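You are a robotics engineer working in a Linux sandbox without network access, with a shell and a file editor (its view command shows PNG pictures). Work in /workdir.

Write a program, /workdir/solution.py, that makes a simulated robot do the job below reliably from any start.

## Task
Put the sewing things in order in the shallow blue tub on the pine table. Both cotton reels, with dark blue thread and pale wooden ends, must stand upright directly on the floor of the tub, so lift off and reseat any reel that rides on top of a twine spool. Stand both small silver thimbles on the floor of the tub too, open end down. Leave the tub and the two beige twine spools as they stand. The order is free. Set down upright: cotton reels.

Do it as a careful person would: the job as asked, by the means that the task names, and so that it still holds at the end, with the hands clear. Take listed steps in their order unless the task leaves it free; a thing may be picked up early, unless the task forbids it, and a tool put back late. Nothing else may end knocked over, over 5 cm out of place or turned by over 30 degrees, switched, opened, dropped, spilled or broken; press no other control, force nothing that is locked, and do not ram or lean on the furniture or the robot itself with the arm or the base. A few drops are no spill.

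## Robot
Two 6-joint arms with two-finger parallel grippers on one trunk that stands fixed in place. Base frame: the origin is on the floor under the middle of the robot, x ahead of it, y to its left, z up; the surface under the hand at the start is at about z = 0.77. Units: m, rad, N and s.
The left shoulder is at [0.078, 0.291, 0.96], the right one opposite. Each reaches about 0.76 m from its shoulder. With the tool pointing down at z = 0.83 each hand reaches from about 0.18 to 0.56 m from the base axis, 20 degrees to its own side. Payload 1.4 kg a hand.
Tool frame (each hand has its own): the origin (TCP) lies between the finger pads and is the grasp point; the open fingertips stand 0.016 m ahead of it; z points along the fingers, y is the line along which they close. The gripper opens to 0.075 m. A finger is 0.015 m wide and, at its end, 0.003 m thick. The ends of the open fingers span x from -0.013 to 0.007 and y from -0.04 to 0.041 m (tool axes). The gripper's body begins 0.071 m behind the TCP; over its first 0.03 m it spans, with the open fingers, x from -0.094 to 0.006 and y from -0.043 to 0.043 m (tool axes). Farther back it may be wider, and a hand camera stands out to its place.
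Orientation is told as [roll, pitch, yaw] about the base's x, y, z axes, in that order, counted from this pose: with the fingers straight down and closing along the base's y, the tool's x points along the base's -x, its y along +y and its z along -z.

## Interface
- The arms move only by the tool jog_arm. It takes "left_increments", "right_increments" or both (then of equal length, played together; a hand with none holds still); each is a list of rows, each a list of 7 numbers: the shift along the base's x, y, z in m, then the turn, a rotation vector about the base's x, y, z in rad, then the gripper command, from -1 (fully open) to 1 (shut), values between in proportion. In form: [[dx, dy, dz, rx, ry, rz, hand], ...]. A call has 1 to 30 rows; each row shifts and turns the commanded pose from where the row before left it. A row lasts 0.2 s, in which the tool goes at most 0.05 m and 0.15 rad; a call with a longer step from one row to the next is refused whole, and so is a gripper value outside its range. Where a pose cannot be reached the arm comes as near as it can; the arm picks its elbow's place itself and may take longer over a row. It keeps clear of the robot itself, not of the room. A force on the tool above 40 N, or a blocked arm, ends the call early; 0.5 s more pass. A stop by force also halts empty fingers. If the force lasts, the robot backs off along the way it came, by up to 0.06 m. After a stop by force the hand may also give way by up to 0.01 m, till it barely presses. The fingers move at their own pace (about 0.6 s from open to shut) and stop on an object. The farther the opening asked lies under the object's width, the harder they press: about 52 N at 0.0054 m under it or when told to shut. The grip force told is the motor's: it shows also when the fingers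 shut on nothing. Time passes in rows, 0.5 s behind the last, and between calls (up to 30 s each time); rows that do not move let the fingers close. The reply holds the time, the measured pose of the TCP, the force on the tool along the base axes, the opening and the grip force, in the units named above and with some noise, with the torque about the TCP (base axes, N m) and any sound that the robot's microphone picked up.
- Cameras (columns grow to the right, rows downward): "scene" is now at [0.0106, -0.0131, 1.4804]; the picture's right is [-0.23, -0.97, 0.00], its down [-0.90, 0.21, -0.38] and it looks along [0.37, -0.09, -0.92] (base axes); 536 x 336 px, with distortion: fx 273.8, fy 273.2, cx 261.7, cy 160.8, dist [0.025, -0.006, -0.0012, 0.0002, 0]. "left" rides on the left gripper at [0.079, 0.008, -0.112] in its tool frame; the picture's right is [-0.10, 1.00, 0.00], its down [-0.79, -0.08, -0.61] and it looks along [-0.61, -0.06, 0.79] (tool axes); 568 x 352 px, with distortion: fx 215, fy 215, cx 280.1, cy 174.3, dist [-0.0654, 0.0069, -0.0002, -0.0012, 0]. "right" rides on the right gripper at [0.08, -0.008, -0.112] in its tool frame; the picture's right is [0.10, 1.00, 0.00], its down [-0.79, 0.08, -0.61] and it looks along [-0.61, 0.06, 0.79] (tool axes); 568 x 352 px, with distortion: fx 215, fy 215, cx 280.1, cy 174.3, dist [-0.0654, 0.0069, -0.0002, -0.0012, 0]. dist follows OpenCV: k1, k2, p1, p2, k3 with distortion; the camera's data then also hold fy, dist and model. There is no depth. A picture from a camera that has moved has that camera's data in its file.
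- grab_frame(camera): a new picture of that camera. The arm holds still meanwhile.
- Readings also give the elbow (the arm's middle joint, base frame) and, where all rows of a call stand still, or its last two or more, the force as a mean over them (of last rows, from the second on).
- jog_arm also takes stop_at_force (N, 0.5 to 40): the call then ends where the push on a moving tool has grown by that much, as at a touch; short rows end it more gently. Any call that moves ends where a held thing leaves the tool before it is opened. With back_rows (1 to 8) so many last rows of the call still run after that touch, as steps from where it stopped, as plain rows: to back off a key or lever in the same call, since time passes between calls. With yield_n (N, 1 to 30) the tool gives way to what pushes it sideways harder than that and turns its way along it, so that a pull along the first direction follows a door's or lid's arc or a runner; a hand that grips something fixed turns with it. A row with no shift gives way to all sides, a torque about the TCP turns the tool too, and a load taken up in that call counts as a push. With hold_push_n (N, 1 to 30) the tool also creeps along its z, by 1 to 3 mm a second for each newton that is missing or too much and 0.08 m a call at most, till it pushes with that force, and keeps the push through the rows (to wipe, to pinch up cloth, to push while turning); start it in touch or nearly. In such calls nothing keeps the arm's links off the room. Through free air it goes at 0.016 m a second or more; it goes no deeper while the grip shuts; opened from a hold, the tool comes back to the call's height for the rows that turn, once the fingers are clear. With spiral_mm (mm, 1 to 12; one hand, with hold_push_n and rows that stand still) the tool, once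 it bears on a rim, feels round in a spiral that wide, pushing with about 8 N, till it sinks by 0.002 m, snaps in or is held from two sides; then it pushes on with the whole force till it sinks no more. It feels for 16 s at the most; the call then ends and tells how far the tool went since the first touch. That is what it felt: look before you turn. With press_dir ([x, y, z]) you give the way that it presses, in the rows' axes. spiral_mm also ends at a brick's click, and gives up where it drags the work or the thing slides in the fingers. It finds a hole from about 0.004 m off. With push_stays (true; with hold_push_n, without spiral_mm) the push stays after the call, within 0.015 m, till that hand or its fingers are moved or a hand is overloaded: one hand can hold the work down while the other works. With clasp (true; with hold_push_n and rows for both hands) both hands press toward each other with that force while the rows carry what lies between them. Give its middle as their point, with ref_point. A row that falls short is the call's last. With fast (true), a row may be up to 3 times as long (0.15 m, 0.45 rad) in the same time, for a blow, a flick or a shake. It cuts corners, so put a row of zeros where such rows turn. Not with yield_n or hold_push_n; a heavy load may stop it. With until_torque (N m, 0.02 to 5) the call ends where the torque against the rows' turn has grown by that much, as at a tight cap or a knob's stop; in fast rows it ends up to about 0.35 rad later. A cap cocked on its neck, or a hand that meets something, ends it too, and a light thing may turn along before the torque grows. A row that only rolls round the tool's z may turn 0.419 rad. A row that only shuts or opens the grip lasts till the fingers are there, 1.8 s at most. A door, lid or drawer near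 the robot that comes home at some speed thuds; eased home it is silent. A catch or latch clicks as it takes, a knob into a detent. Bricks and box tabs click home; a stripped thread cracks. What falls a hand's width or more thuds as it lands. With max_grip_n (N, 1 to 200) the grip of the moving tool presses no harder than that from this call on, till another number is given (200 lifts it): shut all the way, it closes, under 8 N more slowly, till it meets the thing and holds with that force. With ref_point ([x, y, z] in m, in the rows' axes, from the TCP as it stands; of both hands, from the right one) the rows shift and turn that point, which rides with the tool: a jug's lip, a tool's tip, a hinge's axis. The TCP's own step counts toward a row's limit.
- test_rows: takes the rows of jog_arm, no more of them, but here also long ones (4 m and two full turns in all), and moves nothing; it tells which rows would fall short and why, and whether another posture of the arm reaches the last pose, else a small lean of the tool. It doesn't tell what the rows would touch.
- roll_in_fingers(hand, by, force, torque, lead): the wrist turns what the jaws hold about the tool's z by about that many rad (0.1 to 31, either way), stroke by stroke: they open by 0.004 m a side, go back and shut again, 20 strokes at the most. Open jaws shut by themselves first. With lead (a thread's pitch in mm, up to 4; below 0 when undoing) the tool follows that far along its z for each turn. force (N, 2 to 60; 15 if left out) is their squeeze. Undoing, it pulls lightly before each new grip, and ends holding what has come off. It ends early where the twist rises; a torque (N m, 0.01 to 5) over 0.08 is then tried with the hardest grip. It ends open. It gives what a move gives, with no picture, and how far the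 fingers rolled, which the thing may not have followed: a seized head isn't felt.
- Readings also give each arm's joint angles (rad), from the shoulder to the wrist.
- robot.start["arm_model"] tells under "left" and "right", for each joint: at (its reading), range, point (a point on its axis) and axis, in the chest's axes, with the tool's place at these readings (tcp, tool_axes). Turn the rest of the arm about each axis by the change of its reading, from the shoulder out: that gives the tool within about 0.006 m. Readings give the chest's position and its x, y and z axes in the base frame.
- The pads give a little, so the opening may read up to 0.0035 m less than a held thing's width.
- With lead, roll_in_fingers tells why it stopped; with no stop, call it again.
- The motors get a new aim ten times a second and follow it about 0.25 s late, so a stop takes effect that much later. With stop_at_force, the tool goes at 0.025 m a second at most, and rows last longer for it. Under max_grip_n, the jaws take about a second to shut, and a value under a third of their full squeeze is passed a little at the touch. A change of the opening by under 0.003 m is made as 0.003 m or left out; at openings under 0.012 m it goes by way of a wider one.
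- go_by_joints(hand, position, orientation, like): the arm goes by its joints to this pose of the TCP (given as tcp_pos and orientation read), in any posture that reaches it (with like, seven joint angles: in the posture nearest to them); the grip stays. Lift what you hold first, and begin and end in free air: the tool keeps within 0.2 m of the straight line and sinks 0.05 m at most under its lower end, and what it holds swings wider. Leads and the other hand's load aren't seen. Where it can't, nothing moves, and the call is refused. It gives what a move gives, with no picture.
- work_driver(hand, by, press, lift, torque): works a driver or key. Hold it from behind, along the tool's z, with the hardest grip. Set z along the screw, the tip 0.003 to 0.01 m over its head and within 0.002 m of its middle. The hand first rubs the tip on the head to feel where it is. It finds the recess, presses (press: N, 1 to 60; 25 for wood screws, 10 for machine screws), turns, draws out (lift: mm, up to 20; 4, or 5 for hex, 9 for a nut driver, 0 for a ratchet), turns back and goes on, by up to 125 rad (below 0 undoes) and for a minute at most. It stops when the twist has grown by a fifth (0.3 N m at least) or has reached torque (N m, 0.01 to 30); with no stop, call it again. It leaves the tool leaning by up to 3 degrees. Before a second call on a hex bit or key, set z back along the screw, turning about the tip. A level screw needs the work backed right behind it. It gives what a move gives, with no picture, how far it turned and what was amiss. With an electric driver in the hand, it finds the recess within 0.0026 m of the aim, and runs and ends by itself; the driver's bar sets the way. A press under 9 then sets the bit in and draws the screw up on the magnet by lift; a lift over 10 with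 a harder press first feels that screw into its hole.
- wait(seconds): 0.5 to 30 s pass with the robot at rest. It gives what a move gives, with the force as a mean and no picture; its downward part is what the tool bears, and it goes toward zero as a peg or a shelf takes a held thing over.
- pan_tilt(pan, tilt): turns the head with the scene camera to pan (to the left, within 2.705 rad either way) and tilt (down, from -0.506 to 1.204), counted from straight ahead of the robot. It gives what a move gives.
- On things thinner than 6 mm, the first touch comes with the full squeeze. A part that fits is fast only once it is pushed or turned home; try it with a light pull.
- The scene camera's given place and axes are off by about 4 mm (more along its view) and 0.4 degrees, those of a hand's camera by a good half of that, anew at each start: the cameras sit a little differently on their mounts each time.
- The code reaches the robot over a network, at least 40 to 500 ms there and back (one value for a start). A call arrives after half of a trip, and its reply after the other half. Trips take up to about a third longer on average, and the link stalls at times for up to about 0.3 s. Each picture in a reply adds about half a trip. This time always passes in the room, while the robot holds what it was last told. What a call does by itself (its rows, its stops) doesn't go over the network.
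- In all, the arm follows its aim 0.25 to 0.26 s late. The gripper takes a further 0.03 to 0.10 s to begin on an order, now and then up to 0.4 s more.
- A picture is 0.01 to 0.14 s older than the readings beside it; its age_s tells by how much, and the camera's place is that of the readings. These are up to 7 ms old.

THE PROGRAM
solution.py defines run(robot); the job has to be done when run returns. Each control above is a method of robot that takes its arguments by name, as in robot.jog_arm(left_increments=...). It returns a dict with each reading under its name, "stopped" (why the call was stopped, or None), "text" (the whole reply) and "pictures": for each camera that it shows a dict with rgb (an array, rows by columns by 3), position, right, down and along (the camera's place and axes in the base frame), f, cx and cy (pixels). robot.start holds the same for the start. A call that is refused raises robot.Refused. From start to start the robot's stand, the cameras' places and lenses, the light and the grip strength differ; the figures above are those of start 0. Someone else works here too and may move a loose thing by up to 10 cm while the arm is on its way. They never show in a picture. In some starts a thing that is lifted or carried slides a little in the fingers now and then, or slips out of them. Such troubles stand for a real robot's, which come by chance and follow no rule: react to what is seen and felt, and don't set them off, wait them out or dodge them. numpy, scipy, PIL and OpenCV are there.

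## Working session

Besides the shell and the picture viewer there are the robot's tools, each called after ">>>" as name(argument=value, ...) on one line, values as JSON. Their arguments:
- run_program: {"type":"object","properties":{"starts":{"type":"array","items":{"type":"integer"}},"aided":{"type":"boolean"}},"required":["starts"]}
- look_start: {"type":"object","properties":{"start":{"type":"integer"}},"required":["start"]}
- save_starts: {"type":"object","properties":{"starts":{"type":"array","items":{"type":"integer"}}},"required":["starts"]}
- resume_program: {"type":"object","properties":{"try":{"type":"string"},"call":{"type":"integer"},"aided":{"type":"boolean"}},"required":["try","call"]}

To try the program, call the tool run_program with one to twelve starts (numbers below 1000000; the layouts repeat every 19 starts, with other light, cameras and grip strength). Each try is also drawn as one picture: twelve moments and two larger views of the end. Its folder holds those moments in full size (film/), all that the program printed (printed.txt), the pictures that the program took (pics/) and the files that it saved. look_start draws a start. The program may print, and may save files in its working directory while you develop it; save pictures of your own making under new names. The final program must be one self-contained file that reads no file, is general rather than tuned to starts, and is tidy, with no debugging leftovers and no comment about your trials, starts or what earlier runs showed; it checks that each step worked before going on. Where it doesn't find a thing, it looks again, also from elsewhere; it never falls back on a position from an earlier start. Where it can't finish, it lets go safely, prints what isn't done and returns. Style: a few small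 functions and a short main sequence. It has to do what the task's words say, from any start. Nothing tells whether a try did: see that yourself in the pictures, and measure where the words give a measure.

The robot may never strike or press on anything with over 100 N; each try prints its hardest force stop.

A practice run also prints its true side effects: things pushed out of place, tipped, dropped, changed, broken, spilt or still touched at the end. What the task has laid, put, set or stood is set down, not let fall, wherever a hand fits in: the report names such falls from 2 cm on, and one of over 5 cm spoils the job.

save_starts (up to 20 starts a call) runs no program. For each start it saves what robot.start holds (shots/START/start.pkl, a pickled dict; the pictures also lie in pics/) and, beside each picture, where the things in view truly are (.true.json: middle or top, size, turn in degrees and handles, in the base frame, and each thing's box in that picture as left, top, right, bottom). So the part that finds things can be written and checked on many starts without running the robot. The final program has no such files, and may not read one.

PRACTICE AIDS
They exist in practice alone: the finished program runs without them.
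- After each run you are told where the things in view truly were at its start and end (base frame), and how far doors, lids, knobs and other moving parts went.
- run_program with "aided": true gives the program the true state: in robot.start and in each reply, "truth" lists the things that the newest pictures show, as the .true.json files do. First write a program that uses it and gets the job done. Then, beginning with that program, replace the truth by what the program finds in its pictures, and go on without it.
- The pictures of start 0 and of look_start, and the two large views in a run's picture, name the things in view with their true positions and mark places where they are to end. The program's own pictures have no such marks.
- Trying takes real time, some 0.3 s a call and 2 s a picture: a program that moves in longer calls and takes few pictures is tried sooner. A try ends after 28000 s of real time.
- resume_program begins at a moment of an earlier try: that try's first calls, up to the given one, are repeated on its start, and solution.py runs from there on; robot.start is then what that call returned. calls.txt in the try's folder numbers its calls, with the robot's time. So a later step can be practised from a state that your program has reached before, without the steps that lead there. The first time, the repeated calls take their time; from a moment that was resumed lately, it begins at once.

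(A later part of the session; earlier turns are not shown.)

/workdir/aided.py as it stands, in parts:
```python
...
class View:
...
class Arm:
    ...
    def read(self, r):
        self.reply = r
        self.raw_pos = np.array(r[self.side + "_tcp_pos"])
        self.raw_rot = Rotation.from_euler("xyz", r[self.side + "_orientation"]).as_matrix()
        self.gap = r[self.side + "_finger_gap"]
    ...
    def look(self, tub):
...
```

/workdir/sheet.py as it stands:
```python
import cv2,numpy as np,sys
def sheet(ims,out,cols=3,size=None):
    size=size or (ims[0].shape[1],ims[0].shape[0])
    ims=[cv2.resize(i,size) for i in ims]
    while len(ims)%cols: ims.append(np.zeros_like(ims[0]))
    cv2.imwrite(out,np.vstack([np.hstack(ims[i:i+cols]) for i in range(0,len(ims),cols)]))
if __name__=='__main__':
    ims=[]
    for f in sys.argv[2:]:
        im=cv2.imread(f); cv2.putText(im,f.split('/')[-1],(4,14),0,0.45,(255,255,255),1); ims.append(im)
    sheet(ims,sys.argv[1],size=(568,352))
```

```bash
cd /workdir && python3 - <<'E'
import pickle,numpy as np
np.set_printoptions(suppress=True,precision=3,linewidth=200)
L=pickle.load(open('runs/007_start12/log.pkl','rb'))
print(L[0][2].keys())
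print(L[0][2]['arm_model']['right']['range'])
for i,(n,kw,r) in enumerate(L[:42]):
    if n=='jog_arm' and 'right_increments' in kw:
        print(i,r['time_s'],np.array(r['right_tcp_pos']),np.array(r['right_orientation']),np.array(r['right_joint angles']),np.array(kw['right_increments']).sum(0)[:6])
    if n=='grab_frame':
        print('   ',i,[(t['name'],t.get('centre',t.get('top')),t.get('yaw'),t.get('tilt')) for t in r['truth'] if 'thimble' not in t['name']])
E
python3 sheet.py view/a.png runs/007_start12/pics/0{29,31,34,39,41,45}_right.png
```

```text
dict_keys(['stopped', 'text', 'time_s', 'left_tcp_pos', 'left_orientation', 'left_wrist_force', 'left_ft_torque', 'left_finger_gap', 'left_finger_force', 'left_joint angles', 'left_elbow', 'right_tcp_pos', 'right_orientation', 'right_wrist_force', 'right_ft_torque', 'right_finger_gap', 'right_finger_force', 'right_joint angles', 'right_elbow', 'chest position', 'chest axes', 'head pan, tilt', 'truth', 'pictures', 'arm_model'])
[[-2.58309, 3.01942], [-1.53589, 2.05949], [0.0, 0.0], [0.03491, 3.05433], [-1.53589, 1.53589], [0.03491, 3.10669], [-2.05949, 2.05949]]
3 4.5 [ 0.324 -0.085  0.973] [ 0.003 -0.012  0.005] [0.611 0.391 0.    1.381 1.358 1.576 0.607] [0. 0. 0. 0. 0. 0.]
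4 7.0 [ 0.281 -0.36   0.98 ] [-0.012 -0.007 -0.005] [-0.218 -0.009  0.     1.833  1.309  1.581 -0.213] [-0.044 -0.275  0.007 -0.002  0.012 -0.005]
    6 [('cotton reel', [0.418, -0.012, 0.826], 90.0, 0), ('tablet tub', [0.45, 0.04, 0.774], 90.0, None), ('cotton reel', [0.37, -0.12, 0.786], 90.0, 0), ('tablet tub', [0.45, 0.04, 0.785], 90.0, 0), ('twine spool', [0.418, -0.012, 0.792], 90.0, 0), ('twine spool', [0.482, -0.012, 0.792], 90.0, 0)]
7 13.0 [0.433 0.024 0.903] [ 0.007 -0.436  0.709] [0.712 0.66  0.    1.265 0.78  1.566 0.005] [ 0.155  0.387 -0.08   0.156 -0.417  0.705]
    8 [('cotton reel', [0.418, -0.012, 0.826], 90.0, 0), ('tablet tub', [0.45, 0.04, 0.774], 90.0, None), ('cotton reel', [0.37, -0.12, 0.786], 90.0, 0), ('twine spool', [0.418, -0.012, 0.792], 90.0, 0), ('tablet tub', [0.45, 0.04, 0.785], 90.0, 0), ('twine spool', [0.482, -0.012, 0.792], 90.0, 0)]
9 15.1 [0.439 0.021 0.876] [-0.037 -0.327  0.717] [ 0.714  0.801  0.     1.112  0.901  1.607 -0.002] [ 0.006 -0.006 -0.027 -0.113  0.059 -0.009]
    10 [('cotton reel', [0.418, -0.012, 0.826], 90.0, 0), ('tablet tub', [0.45, 0.04, 0.774], 90.0, None), ('cotton reel', [0.37, -0.12, 0.786], 90.0, 0), ('twine spool', [0.418, -0.012, 0.792], 90.0, 0), ('tablet tub', [0.45, 0.04, 0.785], 90.0, 0), ('twine spool', [0.482, -0.012, 0.792], 90.0, 0)]
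11 17.3 [ 0.424 -0.021  0.884] [-0.054 -0.281  0.436] [0.675 0.693 0.    1.262 0.927 1.689 0.23 ] [-0.017 -0.045  0.013 -0.031  0.028 -0.296]
    12 [('cotton reel', [0.418, -0.012, 0.826], 90.0, 0), ('tablet tub', [0.45, 0.04, 0.774], 90.0, None), ('cotton reel', [0.37, -0.12, 0.786], 90.0, 0), ('twine spool', [0.418, -0.012, 0.792], 90.0, 0), ('twine spool', [0.482, -0.012, 0.792], 90.0, 0), ('tablet tub', [0.45, 0.04, 0.785], 90.0, 0)]
13 19.0 [ 0.424 -0.029  0.878] [-0.039 -0.257  0.436] [0.653 0.695 0.    1.279 0.925 1.663 0.211] [ 0.002 -0.005 -0.005  0.015  0.021  0.011]
    14 [('cotton reel', [0.418, -0.012, 0.826], 90.0, 0), ('tablet tub', [0.45, 0.04, 0.774], 90.0, None), ('cotton reel', [0.37, -0.12, 0.786], 90.0, 0), ('twine spool', [0.418, -0.012, 0.792], 90.0, 0), ('twine spool', [0.482, -0.012, 0.792], 90.0, 0), ('tablet tub', [0.45, 0.04, 0.785], 90.0, 0)]
15 21.0 [ 0.425 -0.027  0.867] [-0.03  -0.272  0.433] [0.653 0.696 0.    1.325 0.86  1.658 0.213] [-0.     0.001 -0.02   0.005  0.005  0.002]
    16 [('cotton reel', [0.418, -0.012, 0.826], 90.0, 0), ('tablet tub', [0.45, 0.04, 0.774], 90.0, None), ('cotton reel', [0.37, -0.12, 0.786], 90.0, 0), ('twine spool', [0.418, -0.012, 0.792], 90.0, 0), ('twine spool', [0.482, -0.012, 0.792], 90.0, 0), ('tablet tub', [0.45, 0.04, 0.785], 90.0, 0)]
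17 23.5 [ 0.425 -0.029  0.846] [-0.035 -0.256  0.44 ] [0.653 0.724 0.    1.361 0.812 1.66  0.206] [ 0.    -0.    -0.02  -0.003  0.008  0.004]
18 25.2 [ 0.427 -0.026  0.835] [-0.024 -0.272  0.436] [0.651 0.737 0.    1.382 0.761 1.653 0.206] [ 0.001  0.002 -0.012  0.008 -0.005 -0.001]
19 26.9 [ 0.425 -0.028  0.824] [-0.028 -0.262  0.436] [0.651 0.75  0.    1.405 0.735 1.653 0.206] [-0.002 -0.001 -0.011 -0.008  0.006 -0.001]
    20 [('cotton reel', [0.418, -0.012, 0.826], 90.0, 0), ('tablet tub', [0.45, 0.04, 0.774], 90.0, None), ('cotton reel', [0.37, -0.12, 0.786], 90.0, 0), ('twine spool', [0.418, -0.012, 0.792], 90.0, 0), ('twine spool', [0.482, -0.012, 0.792], 90.0, 0), ('tablet tub', [0.45, 0.04, 0.785], 90.0, 0), ('first chair', [0.53, -0.239, 0.425], -180.0, 0)]
21 30.6 [ 0.424 -0.028  0.821] [-0.026 -0.258  0.438] [0.651 0.756 0.    1.408 0.731 1.651 0.206] [0. 0. 0. 0. 0. 0.]
    22 [('cotton reel', [0.418, -0.013, 0.826], 89.0, 0), ('tablet tub', [0.45, 0.04, 0.774], 90.0, None), ('cotton reel', [0.37, -0.12, 0.786], 90.0, 0), ('twine spool', [0.418, -0.012, 0.792], 90.0, 0), ('twine spool', [0.482, -0.012, 0.792], 90.0, 0), ('tablet tub', [0.45, 0.04, 0.785], 90.0, 0), ('first chair', [0.53, -0.239, 0.425], -180.0, 0)]
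23 32.9 [ 0.422 -0.029  0.839] [-0.032 -0.243  0.442] [0.653 0.738 0.    1.365 0.808 1.651 0.206] [-0.     0.     0.029  0.003 -0.01   0.001]
    24 [('cotton reel', [0.416, -0.015, 0.843], 89.0, 1), ('tablet tub', [0.45, 0.04, 0.774], 90.0, None), ('cotton reel', [0.37, -0.12, 0.786], 90.0, 0), ('twine spool', [0.418, -0.012, 0.792], 90.0, 0), ('twine spool', [0.482, -0.012, 0.792], 90.0, 0), ('tablet tub', [0.45, 0.04, 0.785], 90.0, 0)]
25 35.6 [0.481 0.021 0.84 ] [-0.033 -0.232  0.443] [0.66  1.236 0.    0.428 1.258 1.651 0.211] [0.059 0.053 0.    0.002 0.    0.004]
    26 [('cotton reel', [0.496, 0.052, 0.871], 89.0, 4), ('tablet tub', [0.45, 0.04, 0.774], 90.0, None), ('cotton reel', [0.37, -0.12, 0.786], 90.0, 0), ('twine spool', [0.482, -0.012, 0.792], 90.0, 0), ('tablet tub', [0.45, 0.04, 0.785], 90.0, 0), ('twine spool', [0.418, -0.012, 0.792], 90.0, 0)]
27 38.2 [0.485 0.025 0.821] [-0.019 -0.293  0.438] [0.66  1.117 0.    0.74  1.002 1.653 0.211] [-0.002 -0.004 -0.036 -0.005  0.002  0.003]
    28 [('cotton reel', [0.474, 0.034, 0.823], 89.0, 1), ('tablet tub', [0.45, 0.04, 0.774], 90.0, None), ('cotton reel', [0.37, -0.12, 0.786], 90.0, 0), ('tablet tub', [0.45, 0.04, 0.785], 90.0, 0), ('twine spool', [0.482, -0.012, 0.792], 90.0, 0), ('twine spool', [0.418, -0.012, 0.792], 90.0, 0)]
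29 40.7 [0.484 0.024 0.794] [-0.04  -0.225  0.447] [0.661 1.276 0.    0.527 1.126 1.658 0.209] [ 0.003  0.004 -0.015 -0.024  0.02   0.002]
30 42.2 [0.487 0.027 0.795] [-0.039 -0.26   0.449] [0.665 1.237 0.    0.604 1.054 1.663 0.211] [ 0.005  0.005  0.     0.023 -0.034 -0.001]
31 43.9 [0.491 0.031 0.793] [-0.031 -0.281  0.447] [0.665 1.234 0.    0.621 1.018 1.663 0.211] [ 0.001  0.001 -0.009  0.008 -0.002 -0.002]
    32 [('cotton reel', [0.478, 0.038, 0.796], 89.0, 1), ('tablet tub', [0.45, 0.04, 0.774], 90.0, None), ('cotton reel', [0.37, -0.12, 0.786], 90.0, 0), ('tablet tub', [0.45, 0.04, 0.785], 90.0, 0), ('twine spool', [0.482, -0.012, 0.792], 90.0, 0), ('twine spool', [0.418, -0.012, 0.792], 90.0, 0), ('third chair', [0.5, 0.309, 0.425], 0.0, 0), ('first chair', [0.53, -0.239, 0.425], -180.0, 0)]
33 46.3 [0.491 0.031 0.793] [-0.029 -0.281  0.445] [0.665 1.236 0.    0.616 1.021 1.662 0.211] [0. 0. 0. 0. 0. 0.]
    34 [('cotton reel', [0.48, 0.038, 0.79], 91.0, 0), ('tablet tub', [0.45, 0.04, 0.774], 90.0, None), ('cotton reel', [0.37, -0.12, 0.786], 90.0, 0), ('tablet tub', [0.45, 0.04, 0.785], 90.0, 0), ('twine spool', [0.482, -0.012, 0.792], 90.0, 0), ('twine spool', [0.418, -0.012, 0.792], 90.0, 0), ('third chair', [0.5, 0.309, 0.425], 0.0, 0), ('first chair', [0.53, -0.239, 0.425], -180.0, 0)]
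35 48.9 [0.484 0.025 0.827] [-0.042 -0.232  0.448] [0.663 1.326 0.    0.295 1.3   1.66  0.209] [ 0.001  0.     0.086 -0.003  0.012 -0.002]
36 50.8 [0.486 0.026 0.826] [-0.04  -0.241  0.449] [0.663 1.33  0.    0.291 1.292 1.662 0.209] [0. 0. 0. 0. 0. 0.]
    37 [('cotton reel', [0.48, 0.038, 0.79], 91.0, 0), ('tablet tub', [0.45, 0.04, 0.774], 90.0, None), ('cotton reel', [0.37, -0.12, 0.786], 90.0, 0), ('tablet tub', [0.45, 0.04, 0.785], 90.0, 0), ('twine spool', [0.482, -0.012, 0.792], 90.0, 0), ('twine spool', [0.418, -0.012, 0.792], 90.0, 0)]
38 52.4 [0.493 0.03  0.853] [-0.028 -0.299  0.445] [0.663 1.283 0.    0.288 1.286 1.662 0.209] [ 0.002  0.001  0.047  0.006 -0.007  0.001]
39 56.0 [ 0.302 -0.358  0.957] [-0.074  0.121  0.016] [-0.147  0.173  0.     1.756  1.318  1.663 -0.161] [-0.188 -0.389  0.122 -0.139  0.378 -0.423]
    40 [('cotton reel', [0.47, 0.027, 0.79], 94.0, 0), ('tablet tub', [0.437, 0.024, 0.774], 93.0, None), ('cotton reel', [0.37, -0.12, 0.786], 90.0, 0), ('twine spool', [0.41, -0.025, 0.792], 91.0, 0), ('twine spool', [0.444, -0.038, 0.789], 114.0, 90), ('tablet tub', [0.437, 0.024, 0.785], 93.0, 0)]
41 59.4 [ 0.391 -0.122  0.884] [-0.035 -0.199  0.355] [0.504 0.435 0.    1.663 0.853 1.634 0.148] [ 0.09   0.239 -0.083  0.09  -0.308  0.333]
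```

View /workdir/view/a.png

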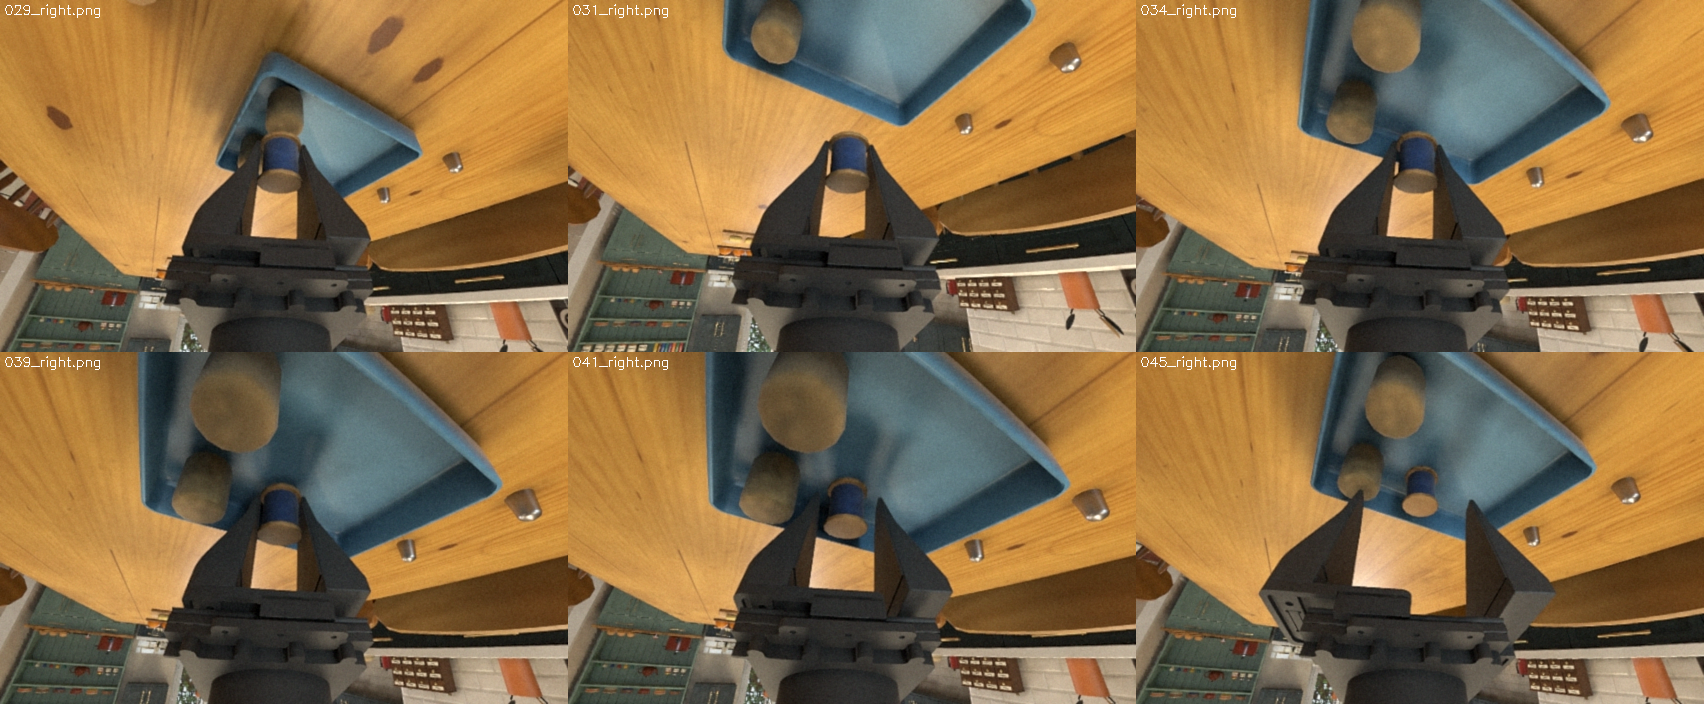

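```bash
cd /workdir && cat > dump.py <<'E'
import pickle,numpy as np,sys
np.set_printoptions(suppress=True,precision=3,linewidth=200)
L=pickle.load(open(sys.argv[1]+'/log.pkl','rb'))
a,b=(int(sys.argv[2]),int(sys.argv[3])) if len(sys.argv)>2 else (0,9999)
last={}
for i,(n,kw,r) in enumerate(L):
    if not a<=i<=b: continue
    if n=='jog_arm':
        s='left' if 'left_increments' in kw else 'right'
        odd=[l for l in r["text"].split("\n") if not l.startswith(("left_", "right_", "time", "chest", "head","stops so")) and "joints allow" not in l]
        print(i,r['time_s'],s[0],np.array(r[s+'_tcp_pos']),np.array(r[s+'_orientation']),'elb',r[s+'_joint angles'][3],'gap',r[s+'_finger_gap'],r[s+'_finger_force'],odd or '')
    if n=='grab_frame' and 'truth' in r:
        cur=sorted([(t['name'][:8],tuple(t['centre']),t.get('tilt')) for t in r['truth'] if 'centre' in t and 'chair' not in t['name'] and t['name'] in('cotton reel','thimble','twine spool','tablet tub')])
        new=[c for c in cur if c not in last]
        for c in cur: last[c]=1
        print('   ',i,kw['camera'],new)
E
python3 dump.py runs/007_start10 | cut -c1-220 | awk '/gap 0.0[0-3]|\[\(/' | head -120
```

```text
    6 scene [('cotton r', (0.42, -0.17, 0.786), 0), ('cotton r', (0.468, -0.062, 0.826), 0), ('thimble', (0.44, 0.15, 0.781), 0), ('thimble', (0.54, 0.15, 0.781), 0), ('twine sp', (0.468, -0.062, 0.792), 0), ('twine sp',
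    8 right [('tablet t', (0.5, -0.01, 0.785), 0)]
21 24.6 r [ 0.469 -0.072  0.831] [-0.042 -0.393  0.412] elb 1.525 gap 0.027 15.0 
    22 right [('cotton r', (0.469, -0.066, 0.827), 5)]
23 26.2 r [ 0.466 -0.074  0.849] [-0.049 -0.37   0.426] elb 1.477 gap 0.027 14.9 
    24 right [('cotton r', (0.466, -0.068, 0.843), 5)]
25 28.4 r [ 0.532 -0.022  0.86 ] [-0.04  -0.391  0.438] elb 0.778 gap 0.027 14.6 
    26 right [('cotton r', (0.532, -0.017, 0.855), 5)]
27 30.3 r [ 0.53  -0.021  0.832] [-0.039 -0.398  0.435] elb 0.901 gap 0.027 14.3 
    28 right [('cotton r', (0.531, -0.017, 0.827), 5)]
29 32.3 r [ 0.527 -0.018  0.815] [-0.038 -0.398  0.437] elb 0.949 gap 0.027 14.8 
30 34.0 r [ 0.526 -0.017  0.804] [-0.051 -0.396  0.428] elb 0.972 gap 0.027 14.8 
31 35.4 r [ 0.526 -0.017  0.796] [-0.051 -0.398  0.428] elb 0.986 gap 0.027 14.3 
    32 right [('cotton r', (0.527, -0.013, 0.791), 4)]
    34 right [('cotton r', (0.527, -0.012, 0.79), 0)]
51 59.0 r [ 0.417 -0.172  0.792] [-0.056 -0.272  0.3  ] elb 1.909 gap 0.027 14.4 
    52 right [('cotton r', (0.42, -0.169, 0.786), 0)]
53 61.2 r [ 0.415 -0.174  0.844] [-0.06  -0.256  0.304] elb 1.827 gap 0.027 15.1 
    54 right [('cotton r', (0.417, -0.171, 0.838), 1)]
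55 64.6 r [ 0.467 -0.014  0.855] [-0.044 -0.276  0.455] elb 1.031 gap 0.027 14.7 
    56 right [('cotton r', (0.467, -0.01, 0.848), 1)]
57 66.5 r [ 0.468 -0.017  0.832] [-0.047 -0.283  0.466] elb 1.11 gap 0.027 14.1 
    58 right [('cotton r', (0.468, -0.01, 0.825), 1)]
59 68.5 r [ 0.47  -0.021  0.812] [-0.049 -0.283  0.464] elb 1.161 gap 0.027 14.8 
60 69.9 r [ 0.469 -0.022  0.801] [-0.042 -0.279  0.459] elb 1.178 gap 0.027 15.0 
61 71.3 r [ 0.469 -0.022  0.797] [-0.044 -0.279  0.461] elb 1.185 gap 0.027 14.0 
    62 right [('cotton r', (0.469, -0.016, 0.79), 1)]
    64 right [('cotton r', (0.469, -0.016, 0.79), 0), ('twine sp', (0.468, -0.063, 0.792), 0)]
    67 right [('twine sp', (0.468, -0.064, 0.792), 0)]
    86 left [('thimble', (0.429, 0.155, 0.781), 0)]
    88 left [('thimble', (0.428, 0.155, 0.781), 0)]
105 122.5 l [0.433 0.153 0.793] [-0.026 -0.37  -0.194] elb 1.934 gap 0.013 13.1 
    106 left [('thimble', (0.427, 0.158, 0.781), 0)]
107 124.7 l [0.43  0.155 0.845] [-0.023 -0.356 -0.194] elb 1.855 gap 0.013 12.8 
    108 left [('thimble', (0.423, 0.16, 0.833), 1)]
109 128.0 l [0.533 0.04  0.857] [-0.031 -0.386 -0.265] elb 0.885 gap 0.013 12.2 
    110 left [('thimble', (0.529, 0.047, 0.844), 1)]
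111 129.8 l [0.532 0.04  0.827] [-0.038 -0.386 -0.263] elb 0.984 gap 0.013 12.0 
    112 left [('thimble', (0.527, 0.047, 0.813), 1)]
113 131.5 l [0.532 0.038 0.823] [-0.046 -0.391 -0.265] elb 1.002 gap 0.013 12.2 
114 133.3 l [0.533 0.038 0.807] [-0.047 -0.388 -0.258] elb 1.026 gap 0.0128 12.3 
115 134.7 l [0.531 0.038 0.798] [-0.045 -0.382 -0.26 ] elb 1.035 gap 0.0128 11.8 
    116 left [('thimble', (0.526, 0.045, 0.785), 0)]
117 136.6 l [0.531 0.038 0.796] [-0.049 -0.377 -0.258] elb 1.035 gap 0.0298 0.1 
119 139.2 l [0.53  0.039 0.87 ] [-0.044 -0.37  -0.26 ] elb 0.829 gap 0.0298 0.1 
135 158.9 l [0.543 0.149 0.79 ] [-0.023 -0.328 -0.137] elb 1.223 gap 0.0171 12.7 
    136 left [('thimble', (0.54, 0.154, 0.781), 0)]
137 161.2 l [0.541 0.15  0.84 ] [-0.021 -0.307 -0.141] elb 1.108 gap 0.0171 12.7 
    138 left [('thimble', (0.537, 0.154, 0.83), 1)]
139 164.0 l [0.474 0.042 0.845] [-0.026 -0.321 -0.3  ] elb 1.253 gap 0.0171 12.4 
    140 left [('thimble', (0.473, 0.049, 0.834), 1)]
141 165.9 l [0.475 0.037 0.832] [-0.037 -0.346 -0.297] elb 1.304 gap 0.0171 12.3 
    142 left [('thimble', (0.474, 0.044, 0.822), 1)]
143 167.9 l [0.471 0.038 0.817] [-0.038 -0.332 -0.297] elb 1.33 gap 0.0171 12.2 
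144 169.5 l [0.47  0.038 0.801] [-0.035 -0.318 -0.298] elb 1.342 gap 0.0171 11.9 
145 170.8 l [0.471 0.037 0.796] [-0.04  -0.33  -0.297] elb 1.358 gap 0.0171 12.2 
    146 left [('thimble', (0.471, 0.044, 0.786), 0)]
147 172.6 l [0.471 0.037 0.796] [-0.04  -0.33  -0.297] elb 1.358 gap 0.0301 0.1 
    148 left [('thimble', (0.471, 0.044, 0.785), 0)]
149 175.2 l [0.471 0.038 0.873] [-0.033 -0.32  -0.3  ] elb 1.187 gap 0.0301 0.1 
```

```bash
cd /workdir && python3 dump.py runs/007_start10 70 112| cut -c1-220; grep -n "LOST\|STOP" runs/00[67]*/printed.txt | cut -c1-200; for s in 11 6 7 2; do echo == $s; python3 dump.py runs/007_start$s | cut -c1-200 | awk '/\[\(|\[\x27/' | grep -v "^ *6 scene" ; done
```

```text
    70 scene [('cotton r', (0.469, -0.016, 0.79), 0), ('cotton r', (0.527, -0.012, 0.79), 0), ('thimble', (0.44, 0.15, 0.781), 0), ('thimble', (0.54, 0.15, 0.781), 0), ('twine sp', (0.468, -0.064, 0.792), 0), ('twine sp'
71 85.3 l [0.483 0.001 0.904] [-0.01  -0.447 -0.602] elb 1.094 gap 0.075 0.1 
    72 left [('tablet t', (0.5, -0.01, 0.785), 0)]
73 86.6 l [ 0.486 -0.004  0.891] [-0.031 -0.461 -0.571] elb 1.131 gap 0.075 0.0 
    74 left []
75 88.8 l [0.437 0.144 0.881] [-0.043 -0.366 -0.185] elb 1.738 gap 0.0419 0.1 
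    76 left []
77 90.3 l [0.443 0.146 0.854] [-0.035 -0.386 -0.18 ] elb 1.801 gap 0.0419 0.1 
    78 left []
79 91.5 l [0.444 0.147 0.833] [-0.035 -0.382 -0.178] elb 1.833 gap 0.0419 0.1 
    80 left []
81 93.3 l [0.445 0.147 0.817] [-0.024 -0.387 -0.182] elb 1.854 gap 0.0419 0.0 
82 94.7 l [0.442 0.147 0.8  ] [-0.021 -0.365 -0.184] elb 1.857 gap 0.0419 0.0 
83 96.0 l [0.445 0.146 0.794] [-0.023 -0.381 -0.187] elb 1.871 gap 0.0419 0.0 
    84 left []
85 99.8 l [0.445 0.147 0.792] [-0.017 -0.379 -0.187] elb 1.876 gap 0.0 45.4 
    86 left [('thimble', (0.429, 0.155, 0.781), 0)]
87 102.0 l [0.443 0.149 0.845] [-0.021 -0.363 -0.187] elb 1.792 gap 0.0 45.0 
    88 left [('thimble', (0.428, 0.155, 0.781), 0)]
89 103.8 l [0.44  0.149 0.874] [-0.022 -0.358 -0.258] elb 1.74 gap 0.0 45.6 
90 105.6 l [0.44  0.15  0.875] [-0.024 -0.36  -0.26 ] elb 1.74 gap 0.0749 0.1 
    91 left []
92 106.8 l [0.438 0.151 0.876] [-0.023 -0.351 -0.262] elb 1.738 gap 0.0749 0.0 
93 109.1 l [0.284 0.359 0.978] [-0.032  0.012  0.037] elb 1.808 gap 0.0749 0.0 
    94 scene []
95 111.9 l [0.429 0.159 0.885] [-0.033 -0.372 -0.182] elb 1.799 gap 0.0419 0.1 
    96 left []
97 113.3 l [0.433 0.154 0.853] [-0.035 -0.384 -0.183] elb 1.862 gap 0.0419 0.1 
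    98 left []
99 114.5 l [0.432 0.153 0.833] [-0.035 -0.382 -0.183] elb 1.895 gap 0.0419 0.0 
    100 left []
101 116.4 l [0.431 0.153 0.816] [-0.033 -0.378 -0.185] elb 1.922 gap 0.0419 0.0 
102 117.8 l [0.431 0.152 0.801] [-0.03  -0.37  -0.188] elb 1.93 gap 0.0419 0.1 
103 119.1 l [0.433 0.152 0.794] [-0.031 -0.372 -0.188] elb 1.934 gap 0.0419 0.1 
    104 left []
105 122.5 l [0.433 0.153 0.793] [-0.026 -0.37  -0.194] elb 1.934 gap 0.013 13.1 
    106 left [('thimble', (0.427, 0.158, 0.781), 0)]
107 124.7 l [0.43  0.155 0.845] [-0.023 -0.356 -0.194] elb 1.855 gap 0.013 12.8 
    108 left [('thimble', (0.423, 0.16, 0.833), 1)]
109 128.0 l [0.533 0.04  0.857] [-0.031 -0.386 -0.265] elb 0.885 gap 0.013 12.2 
    110 left [('thimble', (0.529, 0.047, 0.844), 1)]
111 129.8 l [0.532 0.04  0.827] [-0.038 -0.386 -0.263] elb 0.984 gap 0.013 12.0 
    112 left [('thimble', (0.527, 0.047, 0.813), 1)]
runs/007_start10/printed.txt:103:LOST
runs/007_start12/printed.txt:40:STOP None ["right hand out of reach, approached as far as the arm can: row 6 (row 6: the arm can't take that pose from this posture; short by 0.012 m and 0.0 rad)"]
runs/007_start12/printed.txt:44:STOP None ["right hand out of reach, approached as far as the arm can: row 1 (row 1: the arm can't take that pose from this posture; short by 0.019 m and 0.0 rad)"]
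runs/007_start12/printed.txt:46:STOP stopped in row 11 (right hand): the arm was blocked; the commanded pose is now the measured one []
== 11
    22 right [('cotton r', (0.418, -0.063, 0.826), 3)]
    24 right [('cotton r', (0.415, -0.065, 0.842), 3)]
    26 right [('cotton r', (0.479, -0.012, 0.853), 3)]
    28 right [('cotton r', (0.48, -0.011, 0.824), 3)]
    32 right [('cotton r', (0.478, -0.01, 0.791), 3)]
    34 right [('cotton r', (0.478, -0.01, 0.79), 0)]
    52 right [('cotton r', (0.37, -0.171, 0.786), 0)]
    54 right [('cotton r', (0.368, -0.172, 0.838), 0)]
    56 right [('cotton r', (0.423, -0.013, 0.844), 1)]
    58 right [('cotton r', (0.425, -0.009, 0.824), 1)]
    62 right [('cotton r', (0.422, -0.009, 0.792), 1)]
    64 right [('cotton r', (0.423, -0.009, 0.79), 0)]
    86 left [('thimble', (0.389, 0.146, 0.781), 0)]
    88 left [('thimble', (0.385, 0.148, 0.834), 1)]
    90 left [('thimble', (0.477, 0.039, 0.843), 0)]
    92 left [('thimble', (0.478, 0.038, 0.824), 0)]
    96 left [('thimble', (0.479, 0.042, 0.787), 0)]
    98 left [('thimble', (0.479, 0.042, 0.785), 0)]
    116 left [('thimble', (0.49, 0.152, 0.781), 0)]
    118 left [('thimble', (0.485, 0.154, 0.831), 1)]
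    120 left [('thimble', (0.419, 0.047, 0.835), 1)]
    122 left [('thimble', (0.423, 0.042, 0.82), 2)]
    126 left [('thimble', (0.421, 0.041, 0.785), 0)]
== 6
    8 right [('tablet t', (0.5, -0.01, 0.785), 0)]
    22 right [('cotton r', (0.469, -0.065, 0.826), 0)]
    24 right [('cotton r', (0.465, -0.067, 0.842), 1)]
    26 right [('cotton r', (0.531, -0.018, 0.855), 2)]
    28 right [('cotton r', (0.53, -0.014, 0.828), 2)]
    32 right [('cotton r', (0.528, -0.01, 0.79), 0)]
    34 right [('cotton r', (0.528, -0.008, 0.79), 0), ('tablet t', (0.499, -0.007, 0.785), 0), ('twine sp', (0.468, -0.06, 0.792), 0), ('twine sp', (0.531, -0.059, 0.792), 0)]
    52 right [('cotton r', (0.421, -0.172, 0.786), 1)]
    54 right [('cotton r', (0.416, -0.173, 0.841), 1)]
    56 right [('cotton r', (0.472, -0.016, 0.848), 1)]
    58 right [('cotton r', (0.471, -0.014, 0.825), 5)]
    62 right [('cotton r', (0.469, -0.011, 0.791), 4)]
    64 right [('cotton r', (0.47, -0.01, 0.79), 0)]
    86 left [('thimble', (0.44, 0.151, 0.781), 0)]
    88 left [('thimble', (0.436, 0.152, 0.833), 1)]
    90 left [('thimble', (0.528, 0.05, 0.843), 1)]
    92 left [('thimble', (0.526, 0.05, 0.823), 1)]
    96 left [('thimble', (0.522, 0.047, 0.786), 0)]
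    98 left [('thimble', (0.522, 0.047, 0.785), 0)]
    116 left [('thimble', (0.54, 0.152, 0.781), 0)]
    118 left [('thimble', (0.537, 0.153, 0.831), 1)]
    120 left [('thimble', (0.471, 0.049, 0.834), 1)]
    122 left [('thimble', (0.475, 0.045, 0.822), 1)]
    126 left [('thimble', (0.471, 0.043, 0.785), 0)]
== 7
    22 right [('cotton r', (0.419, -0.065, 0.826), 0)]
    24 right [('cotton r', (0.417, -0.067, 0.841), 0)]
    26 right [('cotton r', (0.48, -0.014, 0.852), 2)]
    28 right [('cotton r', (0.482, -0.01, 0.826), 2)]
    32 right [('cotton r', (0.482, -0.011, 0.79), 2)]
    34 right [('cotton r', (0.483, -0.011, 0.79), 0)]
    42 right [('cotton r', (0.402, -0.21, 0.786), 0)]
    52 right [('cotton r', (0.402, -0.209, 0.786), 0)]
    54 right [('cotton r', (0.4, -0.21, 0.836), 1)]
    56 right [('cotton r', (0.423, -0.015, 0.846), 0)]
    58 right [('cotton r', (0.424, -0.011, 0.825), 1)]
    62 right [('cotton r', (0.42, -0.01, 0.791), 0)]
    64 right [('cotton r', (0.421, -0.01, 0.79), 0)]
    86 left [('thimble', (0.391, 0.155, 0.781), 0)]
    88 left [('thimble', (0.389, 0.155, 0.835), 1)]
    90 left [('thimble', (0.482, 0.047, 0.845), 1)]
    92 left [('thimble', (0.48, 0.042, 0.823), 1)]
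    96 left [('thimble', (0.478, 0.044, 0.785), 0)]
    101 left [('cotton r', (0.42, -0.01, 0.79), 0), ('cotton r', (0.482, -0.01, 0.79), 0), ('tablet t', (0.449, -0.009, 0.785), 0), ('thimble', (0.477, 0.044, 0.785), 0), ('twine sp', (0.482, -0.061, 
    116 left [('thimble', (0.491, 0.151, 0.781), 0)]
    118 left [('thimble', (0.486, 0.151, 0.831), 0)]
    120 left [('thimble', (0.421, 0.047, 0.836), 1)]
    122 left [('thimble', (0.423, 0.042, 0.821), 1)]
    126 left [('thimble', (0.422, 0.038, 0.785), 1)]
    128 left [('cotton r', (0.42, -0.011, 0.79), 0), ('cotton r', (0.482, -0.011, 0.79), 0), ('tablet t', (0.449, -0.011, 0.785), 0), ('thimble', (0.422, 0.037, 0.785), 0), ('thimble', (0.477, 0.043, 
    131 left [('tablet t', (0.449, -0.01, 0.785), 0), ('thimble', (0.421, 0.037, 0.785), 0)]
== 2
    8 right [('tablet t', (0.5, -0.01, 0.785), 0)]
    22 right [('cotton r', (0.468, -0.063, 0.826), 2), ('twine sp', (0.468, -0.062, 0.792), 1)]
    24 right [('cotton r', (0.464, -0.065, 0.845), 2)]
    26 right [('cotton r', (0.531, -0.016, 0.855), 2)]
    28 right [('cotton r', (0.53, -0.015, 0.828), 2)]
    32 right [('cotton r', (0.528, -0.009, 0.79), 1)]
    34 right [('cotton r', (0.528, -0.008, 0.79), 0)]
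    44 right [('cotton r', (0.369, -0.098, 0.786), 0)]
    52 right [('cotton r', (0.368, -0.095, 0.786), 0)]
    54 right [('cotton r', (0.366, -0.096, 0.838), 1)]
    56 right [('cotton r', (0.471, -0.012, 0.849), 1)]
    58 right [('cotton r', (0.465, -0.015, 0.817), 1)]
    62 right [('cotton r', (0.463, -0.012, 0.793), 1)]
    64 right [('cotton r', (0.463, -0.011, 0.79), 0)]
    86 left [('thimble', (0.44, 0.151, 0.781), 0)]
    88 left [('thimble', (0.436, 0.152, 0.833), 1)]
    90 left [('thimble', (0.529, 0.043, 0.84), 1)]
    92 left [('thimble', (0.528, 0.042, 0.819), 2)]
    96 left [('thimble', (0.527, 0.041, 0.785), 1)]
    98 left [('thimble', (0.527, 0.041, 0.785), 0)]
    116 left [('thimble', (0.54, 0.152, 0.781), 0)]
    118 left [('thimble', (0.536, 0.153, 0.829), 1)]
    120 left [('thimble', (0.47, 0.043, 0.834), 0)]
    122 left [('thimble', (0.472, 0.042, 0.822), 1)]
    126 left [('thimble', (0.471, 0.041, 0.787), 1)]
    128 left [('thimble', (0.471, 0.041, 0.785), 0)]
    131 left [('thimble', (0.527, 0.04, 0.785), 0)]
```

```bash
cd /workdir && cat > crops.py <<'E'
import pickle,numpy as np,cv2,glob,sys
from sheet import sheet
def crops(run,name,cams,idx=None,half=None):
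    L=pickle.load(open(run+'/log.pkl','rb')); out=[]
    for i,(n,kw,r) in enumerate(L):
        if n!='grab_frame' or kw['camera'] not in cams or (idx and i not in idx): continue
        pic=r['pictures'][kw['camera']]
        for t in r['truth']:
            if t['name']==name and 'centre' in t:
                out.append((i,pic,t))
    return out
if __name__=='__main__':
    c=crops('runs/007_start1','thimble',['left'])
    print(c[0][2], c[0][1].keys())
    import json; print(open(glob.glob('shots/0/pics/*left.true.json')[0]).read()[:600])
E
python3 crops.py; python3 sheet.py view/a.png $(ls runs/007_start1/pics/*left.png | sed -n 2,13p)
```

```text
{'name': 'thimble', 'centre': [0.34, 0.15, 0.781], 'size': [0.019, 0.019, 0.022], 'yaw': 90.0, 'tilt': 0, 'foot_top_z': [0.77, 0.792]} dict_keys(['position', 'right', 'down', 'along', 'f', 'cx', 'cy', 'fy', 'dist', 'model', 'age_s', 'rgb'])
{"time_s": 0.0, "things": [{"name": "cotton reel", "centre": [0.418, -0.012, 0.826], "size": [0.029, 0.029, 0.032], "yaw": 90.0, "tilt": 0, "foot_top_z": [0.81, 0.842], "box": [173, 167, 195, 190]}, {"name": "tablet tub", "top": [0.45, 0.04, 0.774], "size": [0.164, 0.124], "yaw": 90.0}, {"name": "cotton reel", "centre": [0.37, -0.12, 0.786], "size": [0.029, 0.029, 0.032], "yaw": 90.0, "tilt": 0, "foot_top_z": [0.77, 0.802], "box": [112, 145, 137, 167]}, {"name": "thimble", "centre": [0.39, 0.2, 0.781], "size": [0.019, 0.019, 0.022], "yaw": 90.0, "tilt": 0, "foot_top_z": [0.77, 0.792], "box": [
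```

View /workdir/view/a.png

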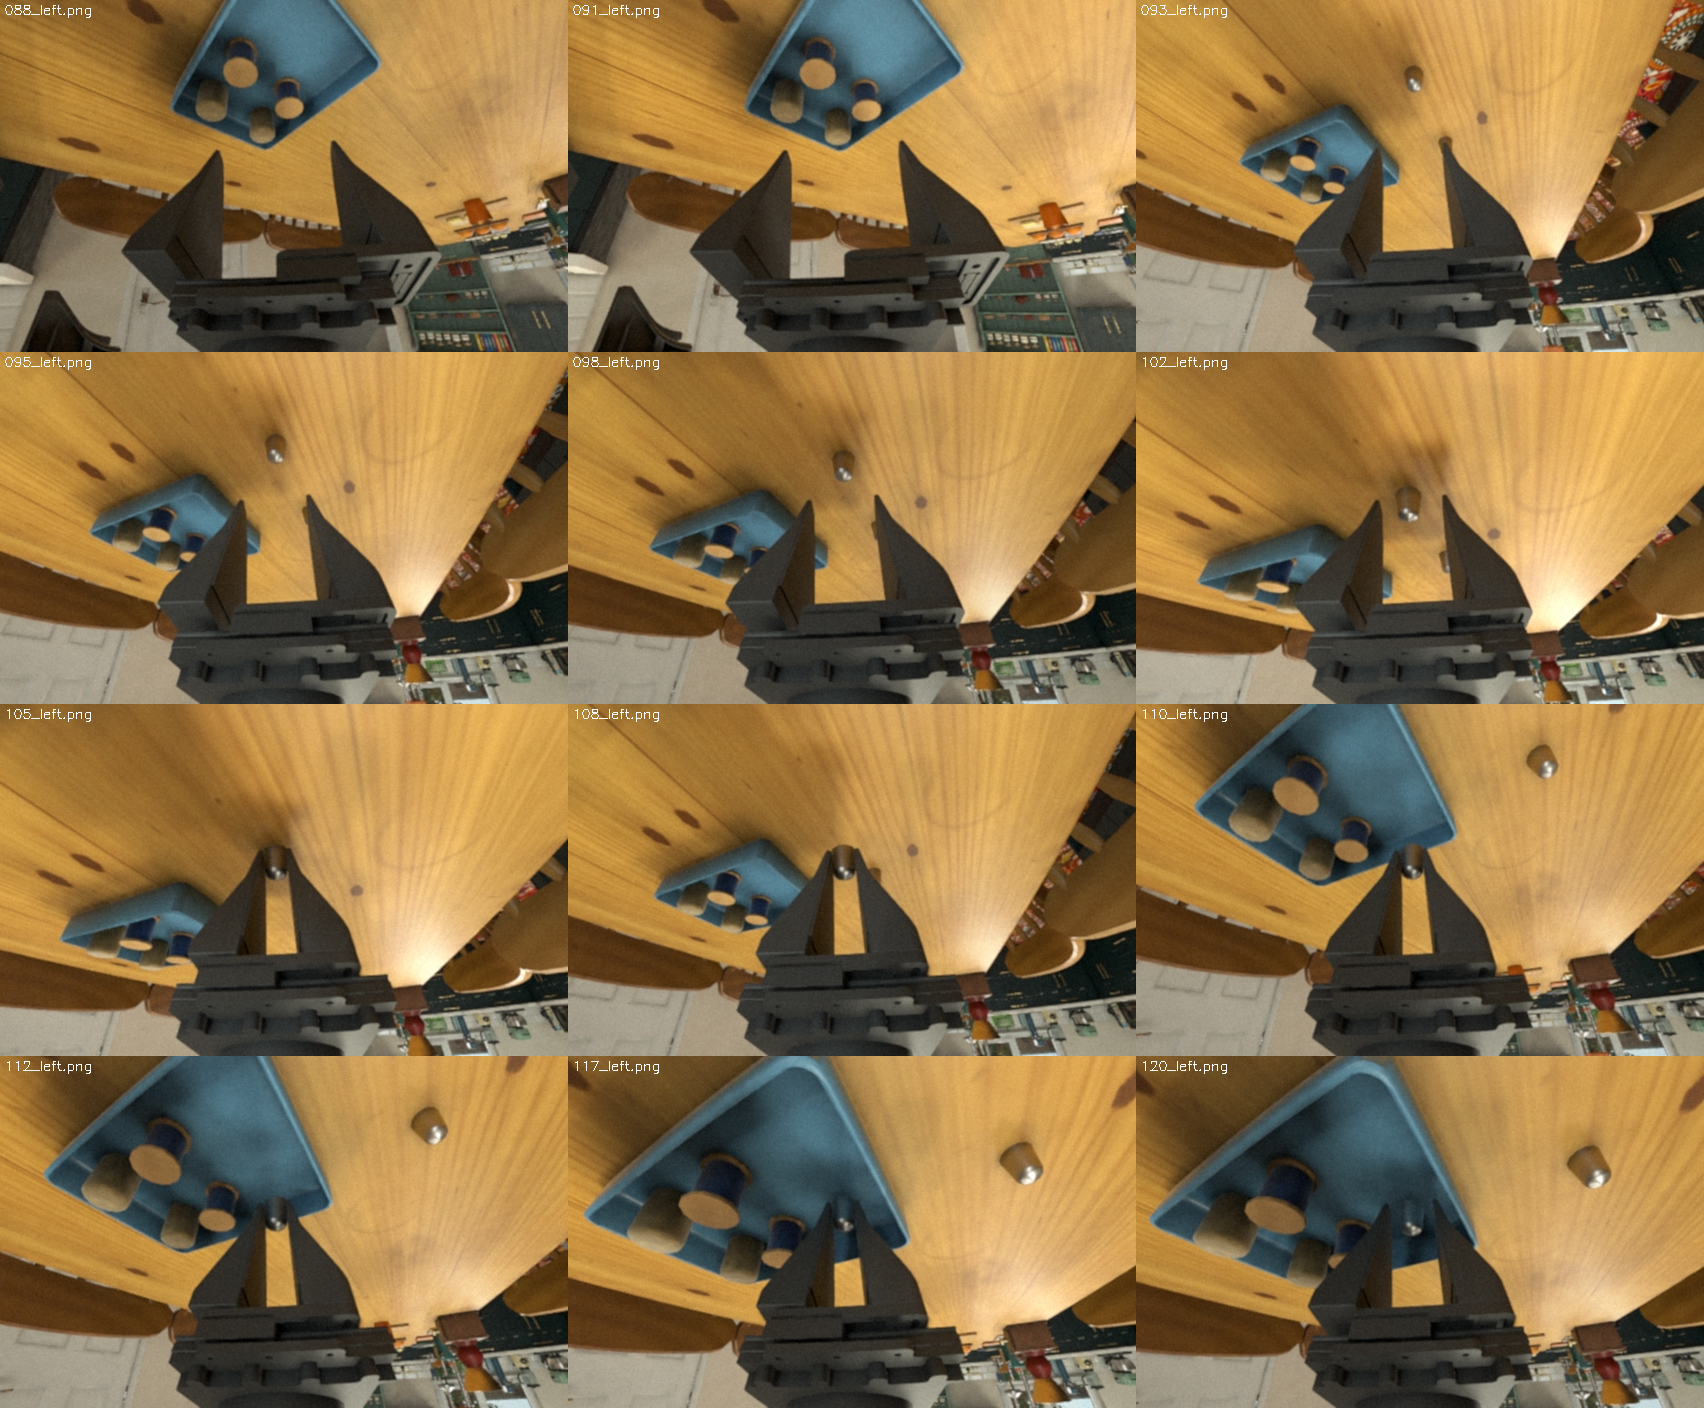

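```bash
cd /workdir && cat > mkset.py <<'E'
import pickle,numpy as np,cv2,io,contextlib,sys
import aided as A
class Rep:
    def __init__(s,start): s.start=start
    def grab_frame(s,camera): return s.cur
out=[]
for run in ['runs/006_start0']+['runs/007_start%d'%i for i in range(1,12)]:
    L=pickle.load(open(run+'/log.pkl','rb')); rob=Rep(L[0][2]); arms={s:A.Arm(rob,s) for s in('left','right')}
    state=None
    for i,(n,kw,r) in enumerate(L):
        if n=='jog_arm': arms['left' if 'left_increments' in kw else 'right'].read(r)
        if n!='grab_frame': continue
        cam=kw['camera']; tops=[t for t in r['truth'] if 'top' in t]
        if cam=='scene':
            mid=np.array([*tops[0]['top'][:2],0]); v=A.View(r['pictures'][cam]); a=None
        else:
            rob.cur=r; a=arms[cam]
            with contextlib.redirect_stdout(io.StringIO()): v=a.look(A.TUB+mid)
        out.append(dict(run=run,i=i,cam=cam,pic=r['pictures'][cam],axes=v.axes,eye=v.eye,mid=mid,truth=[t for t in r['truth'] if 'centre' in t and 'chair' not in t['name']],
            gap=a and a.gap,pos=a and a.pos,rot=a and a.rot,raw_pos=a and a.raw_pos,raw_rot=a and a.raw_rot,error=a and a.error.copy()))
pickle.dump(out,open('set1.pkl','wb')); print(len(out))
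E
time python3 mkset.py && cat > crops.py <<'E'
import pickle,numpy as np,cv2,sys
from sheet import sheet
def proj(d,P):
    p=d['pic'];K=np.array([[p['f'],0,p['cx']],[0,p['fy'],p['cy']],[0,0,1.]])
    C=(np.reshape(P,(-1,3))-d['eye'])@d['axes']
    return cv2.projectPoints(C,np.zeros(3),np.zeros(3),K,np.array(p['dist'],float))[0][:,0],C[:,2]
def crop(d,P,half=.025,size=120,gain=1):
    (u,),(z,)=proj(d,P); h=half*d['pic']['f']/z; s=size/2/h
    if not(5<u[0]<d['pic']['rgb'].shape[1]-5 and 5<u[1]<d['pic']['rgb'].shape[0]-5): return None
    M=np.array([[s,0,size/2-s*u[0]],[0,s,size/2-s*u[1]]])
    return np.clip(cv2.warpAffine(d['pic']['rgb'][:,:,::-1].copy(),M,(size,size),flags=cv2.INTER_CUBIC)*float(gain),0,255).astype(np.uint8)
if __name__=='__main__':
    S=pickle.load(open('set1.pkl','rb')); rng=np.random.default_rng(0)
    a=[];b=[];c=[];e=[]
    for d in S:
        for t in d['truth']:
            if t['name']=='thimble' and t['foot_top_z'][0]<.776:
                inside=t['foot_top_z'][0]>.772
                if d['cam']!='scene' and d['gap']<.02 and np.linalg.norm(d['pos']-t['centre'])<.03: continue
                im=crop(d,t['centre'])
                if im is not None: ((c,e) if d['cam']=='scene' else (a,b))[inside].append(im)
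    pick=lambda l,n:[l[i] for i in np.linspace(0,len(l)-1,n).astype(int)]
    sheet(pick(a,36)+pick(b,48)+pick(c,24)+pick(e,24),'view/a.png',cols=12)
E
python3 crops.py
```

```text
644
real	0m11.484s
user	0m10.313s
sys	0m1.492s
```

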